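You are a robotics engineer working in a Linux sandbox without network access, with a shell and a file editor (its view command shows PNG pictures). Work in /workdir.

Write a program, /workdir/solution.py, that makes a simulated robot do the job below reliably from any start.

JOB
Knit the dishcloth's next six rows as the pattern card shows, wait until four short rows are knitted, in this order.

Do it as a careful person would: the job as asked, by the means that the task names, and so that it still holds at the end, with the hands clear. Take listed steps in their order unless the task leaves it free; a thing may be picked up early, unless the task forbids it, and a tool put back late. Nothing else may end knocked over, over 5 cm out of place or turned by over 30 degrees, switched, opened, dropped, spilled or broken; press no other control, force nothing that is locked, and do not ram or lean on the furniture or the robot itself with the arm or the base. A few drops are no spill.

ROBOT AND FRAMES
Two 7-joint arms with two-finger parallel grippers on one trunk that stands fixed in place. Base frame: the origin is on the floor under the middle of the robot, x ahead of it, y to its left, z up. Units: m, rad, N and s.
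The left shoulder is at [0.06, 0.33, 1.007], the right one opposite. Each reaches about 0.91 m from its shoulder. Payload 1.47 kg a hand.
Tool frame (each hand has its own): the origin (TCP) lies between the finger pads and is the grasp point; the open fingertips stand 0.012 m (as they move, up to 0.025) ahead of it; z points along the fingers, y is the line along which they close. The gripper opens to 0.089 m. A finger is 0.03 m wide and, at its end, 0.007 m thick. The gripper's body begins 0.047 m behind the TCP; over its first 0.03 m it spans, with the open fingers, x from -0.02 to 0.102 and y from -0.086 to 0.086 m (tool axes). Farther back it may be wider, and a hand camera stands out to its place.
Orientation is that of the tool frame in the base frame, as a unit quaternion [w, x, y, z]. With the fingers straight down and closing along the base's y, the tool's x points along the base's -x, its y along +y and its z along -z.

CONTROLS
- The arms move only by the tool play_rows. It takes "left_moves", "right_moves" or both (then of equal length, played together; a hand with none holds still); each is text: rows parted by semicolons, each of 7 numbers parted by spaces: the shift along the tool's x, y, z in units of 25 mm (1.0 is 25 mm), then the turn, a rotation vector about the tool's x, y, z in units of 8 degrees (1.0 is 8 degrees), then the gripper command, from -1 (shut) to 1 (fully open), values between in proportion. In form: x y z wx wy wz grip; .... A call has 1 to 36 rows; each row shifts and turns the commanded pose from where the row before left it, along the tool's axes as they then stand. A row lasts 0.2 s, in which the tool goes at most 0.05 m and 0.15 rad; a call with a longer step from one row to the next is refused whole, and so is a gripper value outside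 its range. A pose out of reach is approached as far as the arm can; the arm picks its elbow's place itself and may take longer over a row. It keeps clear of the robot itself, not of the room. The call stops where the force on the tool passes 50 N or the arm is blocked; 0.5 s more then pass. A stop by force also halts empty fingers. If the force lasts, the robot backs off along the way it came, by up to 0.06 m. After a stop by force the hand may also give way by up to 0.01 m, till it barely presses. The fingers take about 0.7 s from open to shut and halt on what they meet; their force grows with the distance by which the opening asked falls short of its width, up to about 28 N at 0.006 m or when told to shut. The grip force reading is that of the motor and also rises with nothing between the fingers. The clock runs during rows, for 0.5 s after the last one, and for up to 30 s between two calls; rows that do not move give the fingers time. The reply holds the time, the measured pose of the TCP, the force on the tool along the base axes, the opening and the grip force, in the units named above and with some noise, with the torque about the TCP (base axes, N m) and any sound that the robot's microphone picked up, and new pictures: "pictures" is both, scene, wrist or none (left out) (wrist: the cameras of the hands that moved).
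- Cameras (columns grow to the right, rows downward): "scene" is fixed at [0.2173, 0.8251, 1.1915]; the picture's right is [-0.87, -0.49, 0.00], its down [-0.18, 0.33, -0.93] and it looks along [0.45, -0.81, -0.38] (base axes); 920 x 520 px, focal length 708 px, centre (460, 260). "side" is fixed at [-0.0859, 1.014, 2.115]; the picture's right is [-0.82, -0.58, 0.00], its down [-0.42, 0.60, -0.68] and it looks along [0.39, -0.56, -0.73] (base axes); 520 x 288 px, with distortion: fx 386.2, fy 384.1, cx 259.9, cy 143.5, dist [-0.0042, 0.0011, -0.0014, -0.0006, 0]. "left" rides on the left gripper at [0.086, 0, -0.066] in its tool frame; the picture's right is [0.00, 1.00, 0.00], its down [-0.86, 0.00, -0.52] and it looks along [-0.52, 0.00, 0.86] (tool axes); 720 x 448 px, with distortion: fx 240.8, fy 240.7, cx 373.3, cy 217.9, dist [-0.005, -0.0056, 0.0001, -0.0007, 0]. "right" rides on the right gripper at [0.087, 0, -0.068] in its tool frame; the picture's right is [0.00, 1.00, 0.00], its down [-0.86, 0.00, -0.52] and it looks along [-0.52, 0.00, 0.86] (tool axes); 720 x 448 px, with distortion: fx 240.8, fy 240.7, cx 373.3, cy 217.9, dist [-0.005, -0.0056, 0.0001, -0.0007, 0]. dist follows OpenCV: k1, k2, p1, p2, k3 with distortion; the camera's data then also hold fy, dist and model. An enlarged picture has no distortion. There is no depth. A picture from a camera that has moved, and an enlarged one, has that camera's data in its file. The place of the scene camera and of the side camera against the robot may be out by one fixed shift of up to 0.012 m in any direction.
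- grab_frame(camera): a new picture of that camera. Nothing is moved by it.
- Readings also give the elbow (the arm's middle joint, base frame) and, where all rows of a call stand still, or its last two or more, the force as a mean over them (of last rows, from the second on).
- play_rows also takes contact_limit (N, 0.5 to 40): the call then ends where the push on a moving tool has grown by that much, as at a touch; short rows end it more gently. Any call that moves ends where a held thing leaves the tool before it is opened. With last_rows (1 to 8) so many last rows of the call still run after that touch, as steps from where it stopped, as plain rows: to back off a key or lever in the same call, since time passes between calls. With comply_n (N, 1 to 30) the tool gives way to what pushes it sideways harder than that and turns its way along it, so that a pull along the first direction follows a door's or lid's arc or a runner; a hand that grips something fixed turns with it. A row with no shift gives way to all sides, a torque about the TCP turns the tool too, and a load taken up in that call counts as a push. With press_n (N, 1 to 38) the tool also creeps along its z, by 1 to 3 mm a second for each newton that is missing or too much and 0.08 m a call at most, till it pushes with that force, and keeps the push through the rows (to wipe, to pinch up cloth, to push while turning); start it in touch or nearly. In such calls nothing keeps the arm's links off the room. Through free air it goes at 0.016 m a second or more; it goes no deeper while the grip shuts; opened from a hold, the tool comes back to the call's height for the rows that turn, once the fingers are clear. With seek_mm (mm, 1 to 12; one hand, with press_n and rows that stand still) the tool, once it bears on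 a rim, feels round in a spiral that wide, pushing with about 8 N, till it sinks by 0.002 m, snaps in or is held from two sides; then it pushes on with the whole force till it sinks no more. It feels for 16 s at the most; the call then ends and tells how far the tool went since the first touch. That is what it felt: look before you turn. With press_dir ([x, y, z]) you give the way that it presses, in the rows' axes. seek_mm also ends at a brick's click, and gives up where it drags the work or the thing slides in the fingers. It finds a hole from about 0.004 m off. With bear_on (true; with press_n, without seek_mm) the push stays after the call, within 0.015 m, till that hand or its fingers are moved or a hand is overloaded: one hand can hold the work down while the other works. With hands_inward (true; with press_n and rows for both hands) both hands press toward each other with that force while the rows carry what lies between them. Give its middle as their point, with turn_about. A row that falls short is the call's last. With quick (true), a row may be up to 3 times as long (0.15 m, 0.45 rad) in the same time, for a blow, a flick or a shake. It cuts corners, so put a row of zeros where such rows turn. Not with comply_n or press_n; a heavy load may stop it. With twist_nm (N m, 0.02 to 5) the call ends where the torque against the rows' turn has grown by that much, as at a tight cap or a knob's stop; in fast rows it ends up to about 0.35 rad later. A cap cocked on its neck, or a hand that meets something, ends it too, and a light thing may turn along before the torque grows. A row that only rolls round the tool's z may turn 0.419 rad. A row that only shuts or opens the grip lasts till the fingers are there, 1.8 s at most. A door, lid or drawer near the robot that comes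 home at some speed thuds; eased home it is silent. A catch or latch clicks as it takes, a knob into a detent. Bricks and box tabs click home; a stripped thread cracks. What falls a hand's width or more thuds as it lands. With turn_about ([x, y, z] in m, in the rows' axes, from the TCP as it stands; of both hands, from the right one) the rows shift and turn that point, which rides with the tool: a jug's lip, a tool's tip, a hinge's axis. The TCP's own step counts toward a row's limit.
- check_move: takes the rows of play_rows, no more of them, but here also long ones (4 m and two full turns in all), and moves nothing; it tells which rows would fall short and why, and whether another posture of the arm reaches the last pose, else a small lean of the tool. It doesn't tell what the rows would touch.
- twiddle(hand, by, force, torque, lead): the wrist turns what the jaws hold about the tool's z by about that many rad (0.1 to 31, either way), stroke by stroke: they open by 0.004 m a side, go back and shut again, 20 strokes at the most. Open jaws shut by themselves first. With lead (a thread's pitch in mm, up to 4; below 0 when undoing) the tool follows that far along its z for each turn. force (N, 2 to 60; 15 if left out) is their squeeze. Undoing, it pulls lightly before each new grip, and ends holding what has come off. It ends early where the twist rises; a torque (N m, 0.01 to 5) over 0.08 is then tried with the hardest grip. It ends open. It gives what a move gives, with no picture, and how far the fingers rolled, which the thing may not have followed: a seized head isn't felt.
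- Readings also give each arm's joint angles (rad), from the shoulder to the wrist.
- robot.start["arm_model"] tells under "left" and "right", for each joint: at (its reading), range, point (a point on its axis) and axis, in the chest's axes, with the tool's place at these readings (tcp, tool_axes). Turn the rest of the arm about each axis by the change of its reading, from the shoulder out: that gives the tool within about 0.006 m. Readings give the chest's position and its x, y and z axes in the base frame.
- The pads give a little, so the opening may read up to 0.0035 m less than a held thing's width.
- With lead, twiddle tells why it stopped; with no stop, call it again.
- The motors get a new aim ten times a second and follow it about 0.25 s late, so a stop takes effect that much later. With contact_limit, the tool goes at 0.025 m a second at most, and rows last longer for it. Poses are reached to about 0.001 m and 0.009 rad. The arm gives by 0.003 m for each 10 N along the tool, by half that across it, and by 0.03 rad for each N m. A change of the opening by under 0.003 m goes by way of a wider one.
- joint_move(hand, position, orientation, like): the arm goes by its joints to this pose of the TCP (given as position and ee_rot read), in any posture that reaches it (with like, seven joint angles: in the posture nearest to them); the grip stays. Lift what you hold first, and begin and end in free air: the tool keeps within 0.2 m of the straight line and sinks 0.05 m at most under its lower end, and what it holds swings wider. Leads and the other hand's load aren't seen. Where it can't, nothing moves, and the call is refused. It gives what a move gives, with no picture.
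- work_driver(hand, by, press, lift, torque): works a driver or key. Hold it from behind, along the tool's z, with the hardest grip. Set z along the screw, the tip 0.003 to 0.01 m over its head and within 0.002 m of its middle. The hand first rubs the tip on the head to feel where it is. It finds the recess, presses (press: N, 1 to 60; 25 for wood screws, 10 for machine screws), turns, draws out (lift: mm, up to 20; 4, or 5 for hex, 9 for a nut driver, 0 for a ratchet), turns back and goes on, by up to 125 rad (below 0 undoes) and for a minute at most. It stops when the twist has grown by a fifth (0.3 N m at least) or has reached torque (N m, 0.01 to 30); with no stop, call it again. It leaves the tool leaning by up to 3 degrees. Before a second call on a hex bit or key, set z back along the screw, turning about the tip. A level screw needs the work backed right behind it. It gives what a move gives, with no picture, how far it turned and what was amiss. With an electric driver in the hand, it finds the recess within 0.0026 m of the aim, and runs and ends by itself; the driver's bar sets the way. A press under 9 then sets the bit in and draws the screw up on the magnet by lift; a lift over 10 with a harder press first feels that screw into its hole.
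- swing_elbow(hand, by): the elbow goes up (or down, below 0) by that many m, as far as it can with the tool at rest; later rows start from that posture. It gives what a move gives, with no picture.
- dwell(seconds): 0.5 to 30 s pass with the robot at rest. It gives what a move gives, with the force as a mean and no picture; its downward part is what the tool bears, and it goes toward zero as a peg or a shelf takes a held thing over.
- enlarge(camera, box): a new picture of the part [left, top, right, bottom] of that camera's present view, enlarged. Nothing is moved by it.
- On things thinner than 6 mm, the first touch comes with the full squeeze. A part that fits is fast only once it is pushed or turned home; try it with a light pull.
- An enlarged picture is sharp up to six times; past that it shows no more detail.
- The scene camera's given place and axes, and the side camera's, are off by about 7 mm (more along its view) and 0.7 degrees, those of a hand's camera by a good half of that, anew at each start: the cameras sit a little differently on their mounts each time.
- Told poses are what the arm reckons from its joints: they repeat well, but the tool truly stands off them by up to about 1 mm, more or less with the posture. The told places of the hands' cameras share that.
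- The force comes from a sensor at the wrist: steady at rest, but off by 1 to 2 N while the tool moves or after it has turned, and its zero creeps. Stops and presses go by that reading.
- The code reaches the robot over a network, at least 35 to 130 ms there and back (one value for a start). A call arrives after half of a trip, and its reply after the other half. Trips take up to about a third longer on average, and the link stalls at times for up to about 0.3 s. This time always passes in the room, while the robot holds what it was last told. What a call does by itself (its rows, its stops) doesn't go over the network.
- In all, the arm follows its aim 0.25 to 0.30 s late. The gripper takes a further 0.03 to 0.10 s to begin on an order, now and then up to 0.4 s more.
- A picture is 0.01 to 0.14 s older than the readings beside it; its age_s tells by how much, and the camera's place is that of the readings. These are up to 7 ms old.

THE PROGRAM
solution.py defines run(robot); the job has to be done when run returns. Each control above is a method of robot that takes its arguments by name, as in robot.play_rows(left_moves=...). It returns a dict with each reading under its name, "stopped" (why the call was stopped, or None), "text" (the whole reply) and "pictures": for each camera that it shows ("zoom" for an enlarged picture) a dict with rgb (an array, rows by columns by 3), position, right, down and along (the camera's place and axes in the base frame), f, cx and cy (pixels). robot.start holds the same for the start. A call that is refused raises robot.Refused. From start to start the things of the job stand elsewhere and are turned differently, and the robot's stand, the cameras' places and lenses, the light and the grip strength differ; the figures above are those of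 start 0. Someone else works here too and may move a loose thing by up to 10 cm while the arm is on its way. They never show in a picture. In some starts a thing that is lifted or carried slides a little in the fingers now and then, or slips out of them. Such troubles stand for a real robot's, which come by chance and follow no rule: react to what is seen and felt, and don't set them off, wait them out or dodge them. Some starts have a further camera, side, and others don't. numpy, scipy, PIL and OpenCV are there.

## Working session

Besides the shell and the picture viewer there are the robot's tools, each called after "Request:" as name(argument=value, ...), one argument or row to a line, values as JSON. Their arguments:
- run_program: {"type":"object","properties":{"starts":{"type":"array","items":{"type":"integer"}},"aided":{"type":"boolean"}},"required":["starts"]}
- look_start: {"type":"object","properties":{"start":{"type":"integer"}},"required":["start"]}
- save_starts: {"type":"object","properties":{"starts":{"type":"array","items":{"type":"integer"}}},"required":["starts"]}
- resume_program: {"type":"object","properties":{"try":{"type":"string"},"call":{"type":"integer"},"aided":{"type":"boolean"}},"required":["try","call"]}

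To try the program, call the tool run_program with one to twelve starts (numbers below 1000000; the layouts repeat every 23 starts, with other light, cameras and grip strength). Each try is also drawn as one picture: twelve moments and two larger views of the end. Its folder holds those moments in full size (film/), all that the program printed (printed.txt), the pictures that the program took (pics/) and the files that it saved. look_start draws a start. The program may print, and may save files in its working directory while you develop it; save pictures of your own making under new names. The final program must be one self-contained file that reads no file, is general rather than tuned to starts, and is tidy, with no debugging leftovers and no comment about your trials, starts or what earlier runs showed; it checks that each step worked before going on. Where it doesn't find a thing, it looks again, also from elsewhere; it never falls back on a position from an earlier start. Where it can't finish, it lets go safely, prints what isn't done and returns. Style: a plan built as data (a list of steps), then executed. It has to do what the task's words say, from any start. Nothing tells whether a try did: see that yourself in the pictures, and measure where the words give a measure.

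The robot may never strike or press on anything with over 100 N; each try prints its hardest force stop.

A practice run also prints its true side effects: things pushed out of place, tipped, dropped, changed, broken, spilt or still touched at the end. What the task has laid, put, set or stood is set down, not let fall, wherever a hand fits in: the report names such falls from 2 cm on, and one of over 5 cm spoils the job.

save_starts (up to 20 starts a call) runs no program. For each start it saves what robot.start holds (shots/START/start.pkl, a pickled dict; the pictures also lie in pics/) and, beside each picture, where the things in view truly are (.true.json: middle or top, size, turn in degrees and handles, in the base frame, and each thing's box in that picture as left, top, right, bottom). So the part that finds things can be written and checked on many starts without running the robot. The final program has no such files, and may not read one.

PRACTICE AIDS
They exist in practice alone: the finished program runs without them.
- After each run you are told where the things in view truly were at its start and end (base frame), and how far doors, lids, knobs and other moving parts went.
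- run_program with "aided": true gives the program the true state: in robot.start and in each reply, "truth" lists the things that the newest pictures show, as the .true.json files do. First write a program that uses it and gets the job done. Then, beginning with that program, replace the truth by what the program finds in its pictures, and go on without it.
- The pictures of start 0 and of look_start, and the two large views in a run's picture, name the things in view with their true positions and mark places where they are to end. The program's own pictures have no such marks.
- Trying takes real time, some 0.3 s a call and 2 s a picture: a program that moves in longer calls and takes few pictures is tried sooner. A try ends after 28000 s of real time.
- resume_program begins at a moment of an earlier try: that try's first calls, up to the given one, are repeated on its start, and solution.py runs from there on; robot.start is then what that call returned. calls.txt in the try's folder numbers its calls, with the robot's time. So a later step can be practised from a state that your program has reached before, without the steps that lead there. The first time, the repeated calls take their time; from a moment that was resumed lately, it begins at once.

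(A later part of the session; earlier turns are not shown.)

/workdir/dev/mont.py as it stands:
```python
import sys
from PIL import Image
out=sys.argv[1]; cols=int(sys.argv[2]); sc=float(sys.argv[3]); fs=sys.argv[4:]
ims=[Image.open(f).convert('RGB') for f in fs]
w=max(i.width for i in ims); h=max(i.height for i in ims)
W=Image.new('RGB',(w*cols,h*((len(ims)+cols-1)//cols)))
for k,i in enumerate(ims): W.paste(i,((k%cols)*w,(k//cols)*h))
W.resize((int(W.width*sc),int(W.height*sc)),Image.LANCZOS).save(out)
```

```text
truly, parts that move: stitch dial turns from 0 (shut) to 240 (open) degrees: 120 at the start, 120 to 120 on the way, 120 at the end; carriage handle turns from 0 (shut) to 80 (open) degrees: 0 at the start, 0 to 0 on the way, 0 at the end; carriage slides from -440 (shut) to 440 (open) mm: -276 at the start, -276 to 230.4 on the way, -275 at the end; fourteenth left needle slides from 0 (shut) to 70 (open) mm: 69.5 at the start, 22.3 to 69.5 on the way, 22.3 at the end; thirteenth left needle slides from 0 (shut) to 70 (open) mm: 69.5 at the start, 22.3 to 69.5 on the way, 22.4 at the end; twelfth left needle slides from 0 (shut) to 70 (open) mm: 69.5 at the start, 22.3 to 69.5 on the way, 22.4 at the end; eleventh left needle slides from 0 (shut) to 70 (open) mm: 69.5 at the start, 22.3 to 69.5 on the way, 22.4 at the end; tenth left needle slides from 0 (shut) to 70 (open) mm: 69.5 at the start, 22.3 to 69.5 on the way, 22.4 at the end
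Rows 30 to 35 are knitted.

start 18: the program ran to its end; ended at 300 s after 147 calls; force stops 0; side effects: none; picture: runs/031_start18/film.png
truly, at the start (base frame, m): knitting machine middle [0.675, -0.05, 0.736], turned -90.0 degrees; thirty-second right needle middle [0.706, -0.255, 0.795], slid to 0.0 (shut 0.0, open 0.07); thirty-first right needle middle [0.706, -0.248, 0.795], slid to 0.0 (shut 0.0, open 0.07); thirty-third right needle middle [0.706, -0.261, 0.795], slid to 0.0 (shut 0.0, open 0.07); thirtieth right needle middle [0.706, -0.242, 0.795], slid to 0.0 (shut 0.0, open 0.07); thirty-fourth right needle middle [0.706, -0.268, 0.795], slid to 0.0 (shut 0.0, open 0.07); twenty-ninth right needle middle [0.706, -0.235, 0.795], slid to 0.0 (shut 0.0, open 0.07); thirty-fifth right needle middle [0.706, -0.274, 0.795], slid to 0.0 (shut 0.0, open 0.07); twenty-eighth right needle middle [0.706, -0.229, 0.795], slid to 0.0 (shut 0.0, open 0.07); thirty-sixth right needle middle [0.706, -0.281, 0.795], slid to 0.0 (shut 0.0, open 0.07); twenty-seventh right needle middle [0.706, -0.222, 0.795], slid to 0.0 (shut 0.0, open 0.07); thirty-seventh right needle middle [0.706, -0.287, 0.795], slid to 0.0 (shut 0.0, open 0.07); twenty-sixth right needle middle [0.706, -0.216, 0.795], slid to 0.0 (shut 0.0, open 0.07); thirty-eighth right needle middle [0.705, -0.294, 0.795], slid to 0.0 (shut 0.0, open 0.07); twenty-fifth right needle middle [0.706, -0.209, 0.795], slid to 0.0 (shut 0.0, open 0.07); thirty-ninth right needle middle [0.705, -0.3, 0.795], slid to 0.0 (shut 0.0, open 0.07)
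truly, at the end (base frame, m): knitting machine middle [0.675, -0.05, 0.736], turned -90.0 degrees; stitch dial middle [0.651, 0.227, 0.834], turned to 120.0 degrees (shut 0.0, open 240.0); carriage middle [0.644, 0.227, 0.813], slid to -0.2769 (shut -0.44, open 0.44); carriage handle middle [0.687, 0.227, 0.861], turned to 0.0 degrees (shut 0.0, open 80.0); left hold lever middle [0.687, 0.305, 0.805], slid to 0.0 (shut 0.0, open 0.013); left slip lever middle [0.713, 0.325, 0.816], slid to 0.0 (shut 0.0, open 0.013); fifty-fourth right needle middle [0.705, -0.398, 0.795], slid to 0.0 (shut 0.0, open 0.07); fifty-fifth right needle middle [0.705, -0.404, 0.795], slid to 0.0 (shut 0.0, open 0.07); fifty-third right needle middle [0.705, -0.391, 0.795], slid to 0.0 (shut 0.0, open 0.07); fifty-sixth right needle middle [0.705, -0.411, 0.795], slid to 0.0 (shut 0.0, open 0.07); fifty-second right needle middle [0.705, -0.385, 0.795], slid to 0.0 (shut 0.0, open 0.07); fifty-seventh right needle middle [0.705, -0.417, 0.795], slid to 0.0 (shut 0.0, open 0.07); fifty-first right needle middle [0.705, -0.378, 0.795], slid to 0.0 (shut 0.0, open 0.07); fifty-eighth right needle middle [0.705, -0.424, 0.795], slid to 0.0 (shut 0.0, open 0.07); fiftieth right needle middle [0.705, -0.372, 0.795], slid to 0.0 (shut 0.0, open 0.07); fifty-ninth right needle middle [0.705, -0.43, 0.795], slid to 0.0 (shut 0.0, open 0.07)
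truly, parts that move: thirty-second right needle slides from 0 (shut) to 70 (open) mm: 0 at the start, 0 to 0 on the way, 0 at the end; thirty-first right needle slides from 0 (shut) to 70 (open) mm: 0 at the start, 0 to 0 on the way, 0 at the end; thirty-third right needle slides from 0 (shut) to 70 (open) mm: 0 at the start, 0 to 0 on the way, 0 at the end; thirtieth right needle slides from 0 (shut) to 70 (open) mm: 0 at the start, 0 to 0 on the way, 0 at the end; thirty-fourth right needle slides from 0 (shut) to 70 (open) mm: 0 at the start, 0 to 0 on the way, 0 at the end; twenty-ninth right needle slides from 0 (shut) to 70 (open) mm: 0 at the start, 0 to 0 on the way, 0 at the end; thirty-fifth right needle slides from 0 (shut) to 70 (open) mm: 0 at the start, 0 to 0 on the way, 0 at the end; twenty-eighth right needle slides from 0 (shut) to 70 (open) mm: 0 at the start, 0 to 0 on the way, 0 at the end
Rows 30 to 35 are knitted.

start 19: the program ran to its end; ended at 286 s after 146 calls; force stops 0; side effects: none; picture: runs/031_start19/film.png
truly, at the start (base frame, m): knitting machine middle [0.675, 0.0, 0.736], turned -90.0 degrees; stitch dial middle [0.651, 0.276, 0.834], turned to 120.0 degrees (shut 0.0, open 240.0); carriage handle middle [0.687, 0.276, 0.861], turned to 0.0 degrees (shut 0.0, open 80.0); carriage middle [0.644, 0.276, 0.813], slid to -0.276 (shut -0.44, open 0.44); first left needle middle [0.636, 0.003, 0.795], slid to 0.0695 (shut 0.0, open 0.07); second left needle middle [0.636, 0.01, 0.795], slid to 0.0695 (shut 0.0, open 0.07); twenty-seventh right needle middle [0.706, -0.172, 0.795], slid to 0.0 (shut 0.0, open 0.07); twenty-eighth right needle middle [0.706, -0.179, 0.795], slid to 0.0 (shut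 0.0, open 0.07); twenty-ninth right needle middle [0.706, -0.185, 0.795], slid to 0.0 (shut 0.0, open 0.07); twenty-fifth right needle middle [0.706, -0.159, 0.795], slid to 0.0 (shut 0.0, open 0.07); thirtieth right needle middle [0.706, -0.192, 0.795], slid to 0.0 (shut 0.0, open 0.07); twenty-fourth right needle middle [0.706, -0.153, 0.795], slid to 0.0 (shut 0.0, open 0.07); thirty-first right needle middle [0.706, -0.198, 0.795], slid to 0.0 (shut 0.0, open 0.07); twenty-third right needle middle [0.706, -0.146, 0.795], slid to 0.0 (shut 0.0, open 0.07); thirty-second right needle middle [0.706, -0.205, 0.795], slid to 0.0 (shut 0.0, open 0.07); thirty-third right needle middle [0.706, -0.211, 0.795], slid to 0.0 (shut 0.0, open 0.07)
truly, at the end (base frame, m): knitting machine middle [0.675, 0.0, 0.736], turned -90.0 degrees; stitch dial middle [0.651, 0.275, 0.834], turned to 120.0 degrees (shut 0.0, open 240.0); carriage middle [0.644, 0.275, 0.813], slid to -0.2751 (shut -0.44, open 0.44); carriage handle middle [0.687, 0.275, 0.861], turned to 0.0 degrees (shut 0.0, open 80.0); left hold lever middle [0.687, 0.354, 0.805], slid to 0.0 (shut 0.0, open 0.013); left slip lever middle [0.713, 0.374, 0.816], slid to 0.0 (shut 0.0, open 0.013); sixty-first left needle middle [0.706, 0.393, 0.795], slid to 0.0 (shut 0.0, open 0.07); sixtieth left needle middle [0.706, 0.387, 0.795], slid to 0.0 (shut 0.0, open 0.07); sixty-second left needle middle [0.706, 0.4, 0.795], slid to 0.0 (shut 0.0, open 0.07); fifty-ninth left needle middle [0.706, 0.38, 0.795], slid to 0.0 (shut 0.0, open 0.07); sixty-third left needle middle [0.706, 0.406, 0.795], slid to 0.0 (shut 0.0, open 0.07); fifty-eighth left needle middle [0.706, 0.374, 0.795], slid to 0.0 (shut 0.0, open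 0.07); sixty-fourth left needle middle [0.706, 0.413, 0.795], slid to 0.0 (shut 0.0, open 0.07); fifty-seventh left needle middle [0.706, 0.367, 0.795], slid to 0.0 (shut 0.0, open 0.07); sixty-fifth left needle middle [0.706, 0.419, 0.795], slid to 0.0 (shut 0.0, open 0.07); sixty-sixth left needle middle [0.706, 0.426, 0.795], slid to 0.0 (shut 0.0, open 0.07)
truly, parts that move: stitch dial turns from 0 (shut) to 240 (open) degrees: 120 at the start, 120 to 120 on the way, 120 at the end; carriage handle turns from 0 (shut) to 80 (open) degrees: 0 at the start, 0 to 0 on the way, 0 at the end; carriage slides from -440 (shut) to 440 (open) mm: -276 at the start, -277.2 to 230.4 on the way, -275.1 at the end; first left needle slides from 0 (shut) to 70 (open) mm: 69.5 at the start, 22.3 to 69.5 on the way, 69.5 at the end; second left needle slides from 0 (shut) to 70 (open) mm: 69.5 at the start, 22.3 to 69.5 on the way, 69.5 at the end; twenty-seventh right needle slides from 0 (shut) to 70 (open) mm: 0 at the start, 0 to 0 on the way, 0 at the end; twenty-eighth right needle slides from 0 (shut) to 70 (open) mm: 0 at the start, 0 to 0 on the way, 0 at the end; twenty-ninth right needle slides from 0 (shut) to 70 (open) mm: 0 at the start, 0 to 0 on the way, 0 at the end
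Rows 30 to 35 are knitted.

start 20: the program ran to its end; ended at 291 s after 147 calls; force stops 0; side effects: none; picture: runs/031_start20/film.png
truly, at the start (base frame, m): knitting machine middle [0.575, -0.1, 0.736], turned -90.0 degrees; carriage handle middle [0.587, 0.176, 0.861], turned to 0.0 degrees (shut 0.0, open 80.0); stitch dial middle [0.551, 0.176, 0.834], turned to 120.0 degrees (shut 0.0, open 240.0); carriage middle [0.544, 0.176, 0.813], slid to -0.276 (shut -0.44, open 0.44); right hold lever middle [0.587, 0.097, 0.805], slid to 0.0 (shut 0.0, open 0.013); fourteenth left needle middle [0.536, -0.012, 0.795], slid to 0.0695 (shut 0.0, open 0.07); right slip lever middle [0.613, 0.077, 0.816], slid to 0.0 (shut 0.0, open 0.013); thirteenth left needle middle [0.536, -0.019, 0.795], slid to 0.0695 (shut 0.0, open 0.07); twelfth left needle middle [0.536, -0.025, 0.795], slid to 0.0695 (shut 0.0, open 0.07); eleventh left needle middle [0.536, -0.032, 0.795], slid to 0.0695 (shut 0.0, open 0.07); tenth left needle middle [0.536, -0.038, 0.795], slid to 0.0695 (shut 0.0, open 0.07); ninth left needle middle [0.536, -0.045, 0.795], slid to 0.0695 (shut 0.0, open 0.07); twenty-seventh left needle middle [0.606, 0.072, 0.795], slid to 0.0 (shut 0.0, open 0.07); eighth left needle middle [0.536, -0.051, 0.795], slid to 0.0695 (shut 0.0, open 0.07); twenty-eighth left needle middle [0.606, 0.079, 0.795], slid to 0.0 (shut 0.0, open 0.07); twenty-sixth left needle middle [0.606, 0.066, 0.795], slid to 0.0 (shut 0.0, open 0.07)
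truly, at the end (base frame, m): knitting machine middle [0.575, -0.1, 0.736], turned -90.0 degrees; stitch dial middle [0.551, 0.178, 0.834], turned to 120.0 degrees (shut 0.0, open 240.0); carriage middle [0.544, 0.178, 0.813], slid to -0.278 (shut -0.44, open 0.44); carriage handle middle [0.587, 0.178, 0.861], turned to 0.0 degrees (shut 0.0, open 80.0); left hold lever middle [0.587, 0.257, 0.805], slid to 0.0 (shut 0.0, open 0.013); left slip lever middle [0.613, 0.277, 0.816], slid to 0.0 (shut 0.0, open 0.013); fifty-fourth right needle middle [0.605, -0.448, 0.795], slid to 0.0 (shut 0.0, open 0.07); fifty-fifth right needle middle [0.605, -0.454, 0.795], slid to 0.0 (shut 0.0, open 0.07); fifty-third right needle middle [0.605, -0.441, 0.795], slid to 0.0 (shut 0.0, open 0.07); fifty-sixth right needle middle [0.605, -0.461, 0.795], slid to 0.0 (shut 0.0, open 0.07); fifty-second right needle middle [0.605, -0.435, 0.795], slid to 0.0 (shut 0.0, open 0.07); fifty-seventh right needle middle [0.605, -0.467, 0.795], slid to 0.0 (shut 0.0, open 0.07); fifty-first right needle middle [0.605, -0.428, 0.795], slid to 0.0 (shut 0.0, open 0.07); fifty-eighth right needle middle [0.605, -0.474, 0.795], slid to 0.0 (shut 0.0, open 0.07); fiftieth right needle middle [0.605, -0.422, 0.795], slid to 0.0 (shut 0.0, open 0.07); fifty-ninth right needle middle [0.605, -0.48, 0.795], slid to 0.0 (shut 0.0, open 0.07)
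truly, parts that move: carriage handle turns from 0 (shut) to 80 (open) degrees: 0 at the start, 0 to 0 on the way, 0 at the end; stitch dial turns from 0 (shut) to 240 (open) degrees: 120 at the start, 120 to 120 on the way, 120 at the end; carriage slides from -440 (shut) to 440 (open) mm: -276 at the start, -278 to 230.5 on the way, -278 at the end; right hold lever slides from 0 (shut) to 13 (open) mm: 0 at the start, 0 to 13 on the way, -0 at the end; fourteenth left needle slides from 0 (shut) to 70 (open) mm: 69.5 at the start, 22.3 to 69.5 on the way, 22.3 at the end; right slip lever slides from 0 (shut) to 13 (open) mm: 0 at the start, 0 to 0 on the way, 0 at the end; thirteenth left needle slides from 0 (shut) to 70 (open) mm: 69.5 at the start, 22.3 to 69.5 on the way, 22.3 at the end; twelfth left needle slides from 0 (shut) to 70 (open) mm: 69.5 at the start, 22.3 to 69.5 on the way, 22.4 at the end
Rows 30 to 35 are knitted.

start 21: the program ran to its end; ended at 293 s after 146 calls; force stops 0; side effects: none; picture: runs/031_start21/film.png
truly, at the start (base frame, m): knitting machine middle [0.675, -0.05, 0.736], turned -90.0 degrees; stitch dial middle [0.651, 0.226, 0.834], turned to 120.0 degrees (shut 0.0, open 240.0); first left needle middle [0.636, -0.047, 0.795], slid to 0.0695 (shut 0.0, open 0.07); fourteenth left needle middle [0.636, 0.038, 0.795], slid to 0.0695 (shut 0.0, open 0.07); thirteenth left needle middle [0.636, 0.031, 0.795], slid to 0.0695 (shut 0.0, open 0.07); carriage middle [0.644, 0.226, 0.813], slid to -0.276 (shut -0.44, open 0.44); second left needle middle [0.636, -0.04, 0.795], slid to 0.0695 (shut 0.0, open 0.07); twelfth left needle middle [0.636, 0.025, 0.795], slid to 0.0695 (shut 0.0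, open 0.07); eleventh left needle middle [0.636, 0.018, 0.795], slid to 0.0695 (shut 0.0, open 0.07); carriage handle middle [0.687, 0.226, 0.861], turned to 0.0 degrees (shut 0.0, open 80.0); third left needle middle [0.636, -0.034, 0.795], slid to 0.0695 (shut 0.0, open 0.07); tenth left needle middle [0.636, 0.012, 0.795], slid to 0.0695 (shut 0.0, open 0.07); ninth left needle middle [0.636, 0.005, 0.795], slid to 0.0695 (shut 0.0, open 0.07); twenty-seventh right needle middle [0.706, -0.222, 0.795], slid to 0.0 (shut 0.0, open 0.07); twenty-sixth right needle middle [0.706, -0.216, 0.795], slid to 0.0 (shut 0.0, open 0.07); twenty-ninth right needle middle [0.706, -0.235, 0.795], slid to 0.0 (shut 0.0, open 0.07)
truly, at the end (base frame, m): knitting machine middle [0.675, -0.05, 0.736], turned -90.0 degrees; stitch dial middle [0.651, 0.228, 0.834], turned to 120.0 degrees (shut 0.0, open 240.0); carriage middle [0.644, 0.228, 0.813], slid to -0.2781 (shut -0.44, open 0.44); carriage handle middle [0.687, 0.228, 0.861], turned to 0.0 degrees (shut 0.0, open 80.0); left hold lever middle [0.687, 0.307, 0.805], slid to 0.0 (shut 0.0, open 0.013); left slip lever middle [0.713, 0.327, 0.816], slid to 0.0 (shut 0.0, open 0.013); sixty-first left needle middle [0.706, 0.343, 0.795], slid to 0.0 (shut 0.0, open 0.07); sixtieth left needle middle [0.706, 0.337, 0.795], slid to 0.0 (shut 0.0, open 0.07); sixty-second left needle middle [0.706, 0.35, 0.795], slid to 0.0 (shut 0.0, open 0.07); sixty-third left needle middle [0.706, 0.356, 0.795], slid to 0.0 (shut 0.0, open 0.07); fifty-eighth left needle middle [0.706, 0.324, 0.795], slid to 0.0 (shut 0.0, open 0.07); sixty-fourth left needle middle [0.706, 0.363, 0.795], slid to 0.0 (shut 0.0, open 0.07); sixty-fifth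 left needle middle [0.706, 0.369, 0.795], slid to 0.0 (shut 0.0, open 0.07); sixty-sixth left needle middle [0.706, 0.376, 0.795], slid to 0.0 (shut 0.0, open 0.07); sixty-seventh left needle middle [0.706, 0.382, 0.795], slid to 0.0 (shut 0.0, open 0.07); fifty-fourth right needle middle [0.705, -0.398, 0.795], slid to 0.0 (shut 0.0, open 0.07)
truly, parts that move: stitch dial turns from 0 (shut) to 240 (open) degrees: 120 at the start, 120 to 120 on the way, 120 at the end; first left needle slides from 0 (shut) to 70 (open) mm: 69.5 at the start, 22.3 to 69.5 on the way, 69.5 at the end; fourteenth left needle slides from 0 (shut) to 70 (open) mm: 69.5 at the start, 22.3 to 69.5 on the way, 22.3 at the end; thirteenth left needle slides from 0 (shut) to 70 (open) mm: 69.5 at the start, 22.2 to 69.5 on the way, 22.3 at the end; carriage slides from -440 (shut) to 440 (open) mm: -276 at the start, -278.4 to 227.7 on the way, -278.1 at the end; second left needle slides from 0 (shut) to 70 (open) mm: 69.5 at the start, 22.3 to 69.5 on the way, 69.5 at the end; twelfth left needle slides from 0 (shut) to 70 (open) mm: 69.5 at the start, 22.3 to 69.5 on the way, 22.4 at the end; eleventh left needle slides from 0 (shut) to 70 (open) mm: 69.5 at the start, 22.3 to 69.5 on the way, 22.4 at the end
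Rows 30 to 35 are knitted.

start 22: the program ran to its end; ended at 71 s after 51 calls; force stops 0; side effects: none; picture: runs/031_start22/film.png
truly, at the start (base frame, m): knitting machine middle [0.625, 0.0, 0.736], turned -90.0 degrees; stitch dial middle [0.601, 0.276, 0.834], turned to 120.0 degrees (shut 0.0, open 240.0); carriage handle middle [0.637, 0.276, 0.861], turned to 0.0 degrees (shut 0.0, open 80.0); carriage middle [0.594, 0.276, 0.813], slid to -0.276 (shut -0.44, open 0.44); fourteenth left needle middle [0.586, 0.088, 0.795], slid to 0.0695 (shut 0.0, open 0.07); thirteenth left needle middle [0.586, 0.081, 0.795], slid to 0.0695 (shut 0.0, open 0.07); twelfth left needle middle [0.586, 0.075, 0.795], slid to 0.0695 (shut 0.0, open 0.07); right hold lever middle [0.637, 0.197, 0.805], slid to 0.0 (shut 0.0, open 0.013); eleventh left needle middle [0.586, 0.068, 0.795], slid to 0.0695 (shut 0.0, open 0.07); tenth left needle middle [0.586, 0.062, 0.795], slid to 0.0695 (shut 0.0, open 0.07); ninth left needle middle [0.586, 0.055, 0.795], slid to 0.0695 (shut 0.0, open 0.07); eighth left needle middle [0.586, 0.049, 0.795], slid to 0.0695 (shut 0.0, open 0.07); right slip lever middle [0.663, 0.177, 0.816], slid to 0.0 (shut 0.0, open 0.013); seventh left needle middle [0.586, 0.042, 0.795], slid to 0.0695 (shut 0.0, open 0.07); sixth left needle middle [0.586, 0.036, 0.795], slid to 0.0695 (shut 0.0, open 0.07); fifth left needle middle [0.586, 0.029, 0.795], slid to 0.0695 (shut 0.0, open 0.07)
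truly, at the end (base frame, m): knitting machine middle [0.625, 0.0, 0.736], turned -90.0 degrees; stitch dial middle [0.601, 0.276, 0.834], turned to 120.0 degrees (shut 0.0, open 240.0); carriage middle [0.594, 0.276, 0.813], slid to -0.276 (shut -0.44, open 0.44); left hold lever middle [0.637, 0.354, 0.805], slid to 0.0 (shut 0.0, open 0.013); carriage handle middle [0.637, 0.276, 0.861], turned to 0.0 degrees (shut 0.0, open 80.0); left slip lever middle [0.663, 0.374, 0.816], slid to 0.0 (shut 0.0, open 0.013); sixty-first left needle middle [0.656, 0.393, 0.795], slid to 0.0 (shut 0.0, open 0.07); sixtieth left needle middle [0.656, 0.387, 0.795], slid to 0.0 (shut 0.0, open 0.07); sixty-second left needle middle [0.656, 0.4, 0.795], slid to 0.0 (shut 0.0, open 0.07); fifty-ninth left needle middle [0.656, 0.38, 0.795], slid to 0.0 (shut 0.0, open 0.07); sixty-third left needle middle [0.656, 0.406, 0.795], slid to 0.0 (shut 0.0, open 0.07); sixty-fourth left needle middle [0.656, 0.413, 0.795], slid to 0.0 (shut 0.0, open 0.07); sixty-fifth left needle middle [0.656, 0.419, 0.795], slid to 0.0 (shut 0.0, open 0.07); fifty-fourth right needle middle [0.655, -0.348, 0.795], slid to 0.0 (shut 0.0, open 0.07); fifty-fifth right needle middle [0.655, -0.354, 0.795], slid to 0.0 (shut 0.0, open 0.07); fifty-third right needle middle [0.655, -0.341, 0.795], slid to 0.0 (shut 0.0, open 0.07)
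truly, parts that move: stitch dial turns from 0 (shut) to 240 (open) degrees: 120 at the start, 120 to 120 on the way, 120 at the end; carriage handle turns from 0 (shut) to 80 (open) degrees: 0 at the start, 0 to 0 on the way, 0 at the end; carriage slides from -440 (shut) to 440 (open) mm: -276 at the start, -276 to -276 on the way, -276 at the end; fourteenth left needle slides from 0 (shut) to 70 (open) mm: 69.5 at the start, 69.5 to 69.5 on the way, 69.5 at the end; thirteenth left needle slides from 0 (shut) to 70 (open) mm: 69.5 at the start, 69.5 to 69.5 on the way, 69.5 at the end; twelfth left needle slides from 0 (shut) to 70 (open) mm: 69.5 at the start, 69.5 to 69.5 on the way, 69.5 at the end; right hold lever slides from 0 (shut) to 13 (open) mm: 0 at the start, 0 to 0 on the way, 0 at the end; eleventh left needle slides from 0 (shut) to 70 (open) mm: 69.5 at the start, 69.5 to 69.5 on the way, 69.5 at the end
Stopped at 'last needle out': the needles did not come fully out.
Not done: last needle out; right hold lever to II; knit across, row 30; knit back, row 31; right hold lever to I; two needles out at the right; knit across, short row 32; knit back, short row 33; two more needles out at the right; knit across, short row 34; knit back, short row 35; hands clear
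```

```bash
cd /workdir; sed -n 14,52p runs/031_start22/calls.txt | cut -c1-110; ls runs/031_start22/pics | grep zoom.png | tr '\n' ' '; Z=($(ls runs/031_start22/pics/*zoom.png)); python dev/mont.py pics/a.png 2 1.1 ${Z[4]} ${Z[6]} ${Z[9]} ${Z[12]}
```

```text
14 18.6 s enlarge
15 21.3 s play_rows
16 21.4 s enlarge
17 22.8 s play_rows
18 22.9 s enlarge
19 23.1 s enlarge
20 25.2 s play_rows
21 28.1 s play_rows
22 29.6 s play_rows
23 31.6 s play_rows
24 33.5 s play_rows
25 33.6 s enlarge
26 35.1 s play_rows
27 35.2 s enlarge
28 36.9 s play_rows
29 37.0 s enlarge
30 39.1 s play_rows
31 42.0 s play_rows
32 43.2 s play_rows
33 45.3 s play_rows
34 47.2 s play_rows
35 47.4 s enlarge
36 48.9 s play_rows
37 49.0 s enlarge
38 50.7 s play_rows
39 50.9 s enlarge
40 52.9 s play_rows
41 55.9 s play_rows
42 57.2 s play_rows
43 59.3 s play_rows
44 61.2 s play_rows
45 61.3 s enlarge
46 62.8 s play_rows
47 62.9 s enlarge
48 64.6 s play_rows
49 64.7 s enlarge
50 68.8 s play_rows
51 70.5 s play_rows
011_zoom.png 014_zoom.png 016_zoom.png 019_zoom.png 021_zoom.png 022_zoom.png 030_zoom.png 032_zoom.png 034_zoom.png 042_zoom.png 044_zoom.png 047_zoom.png 055_zoom.png 057_zoom.png 059_zoom.png 
```

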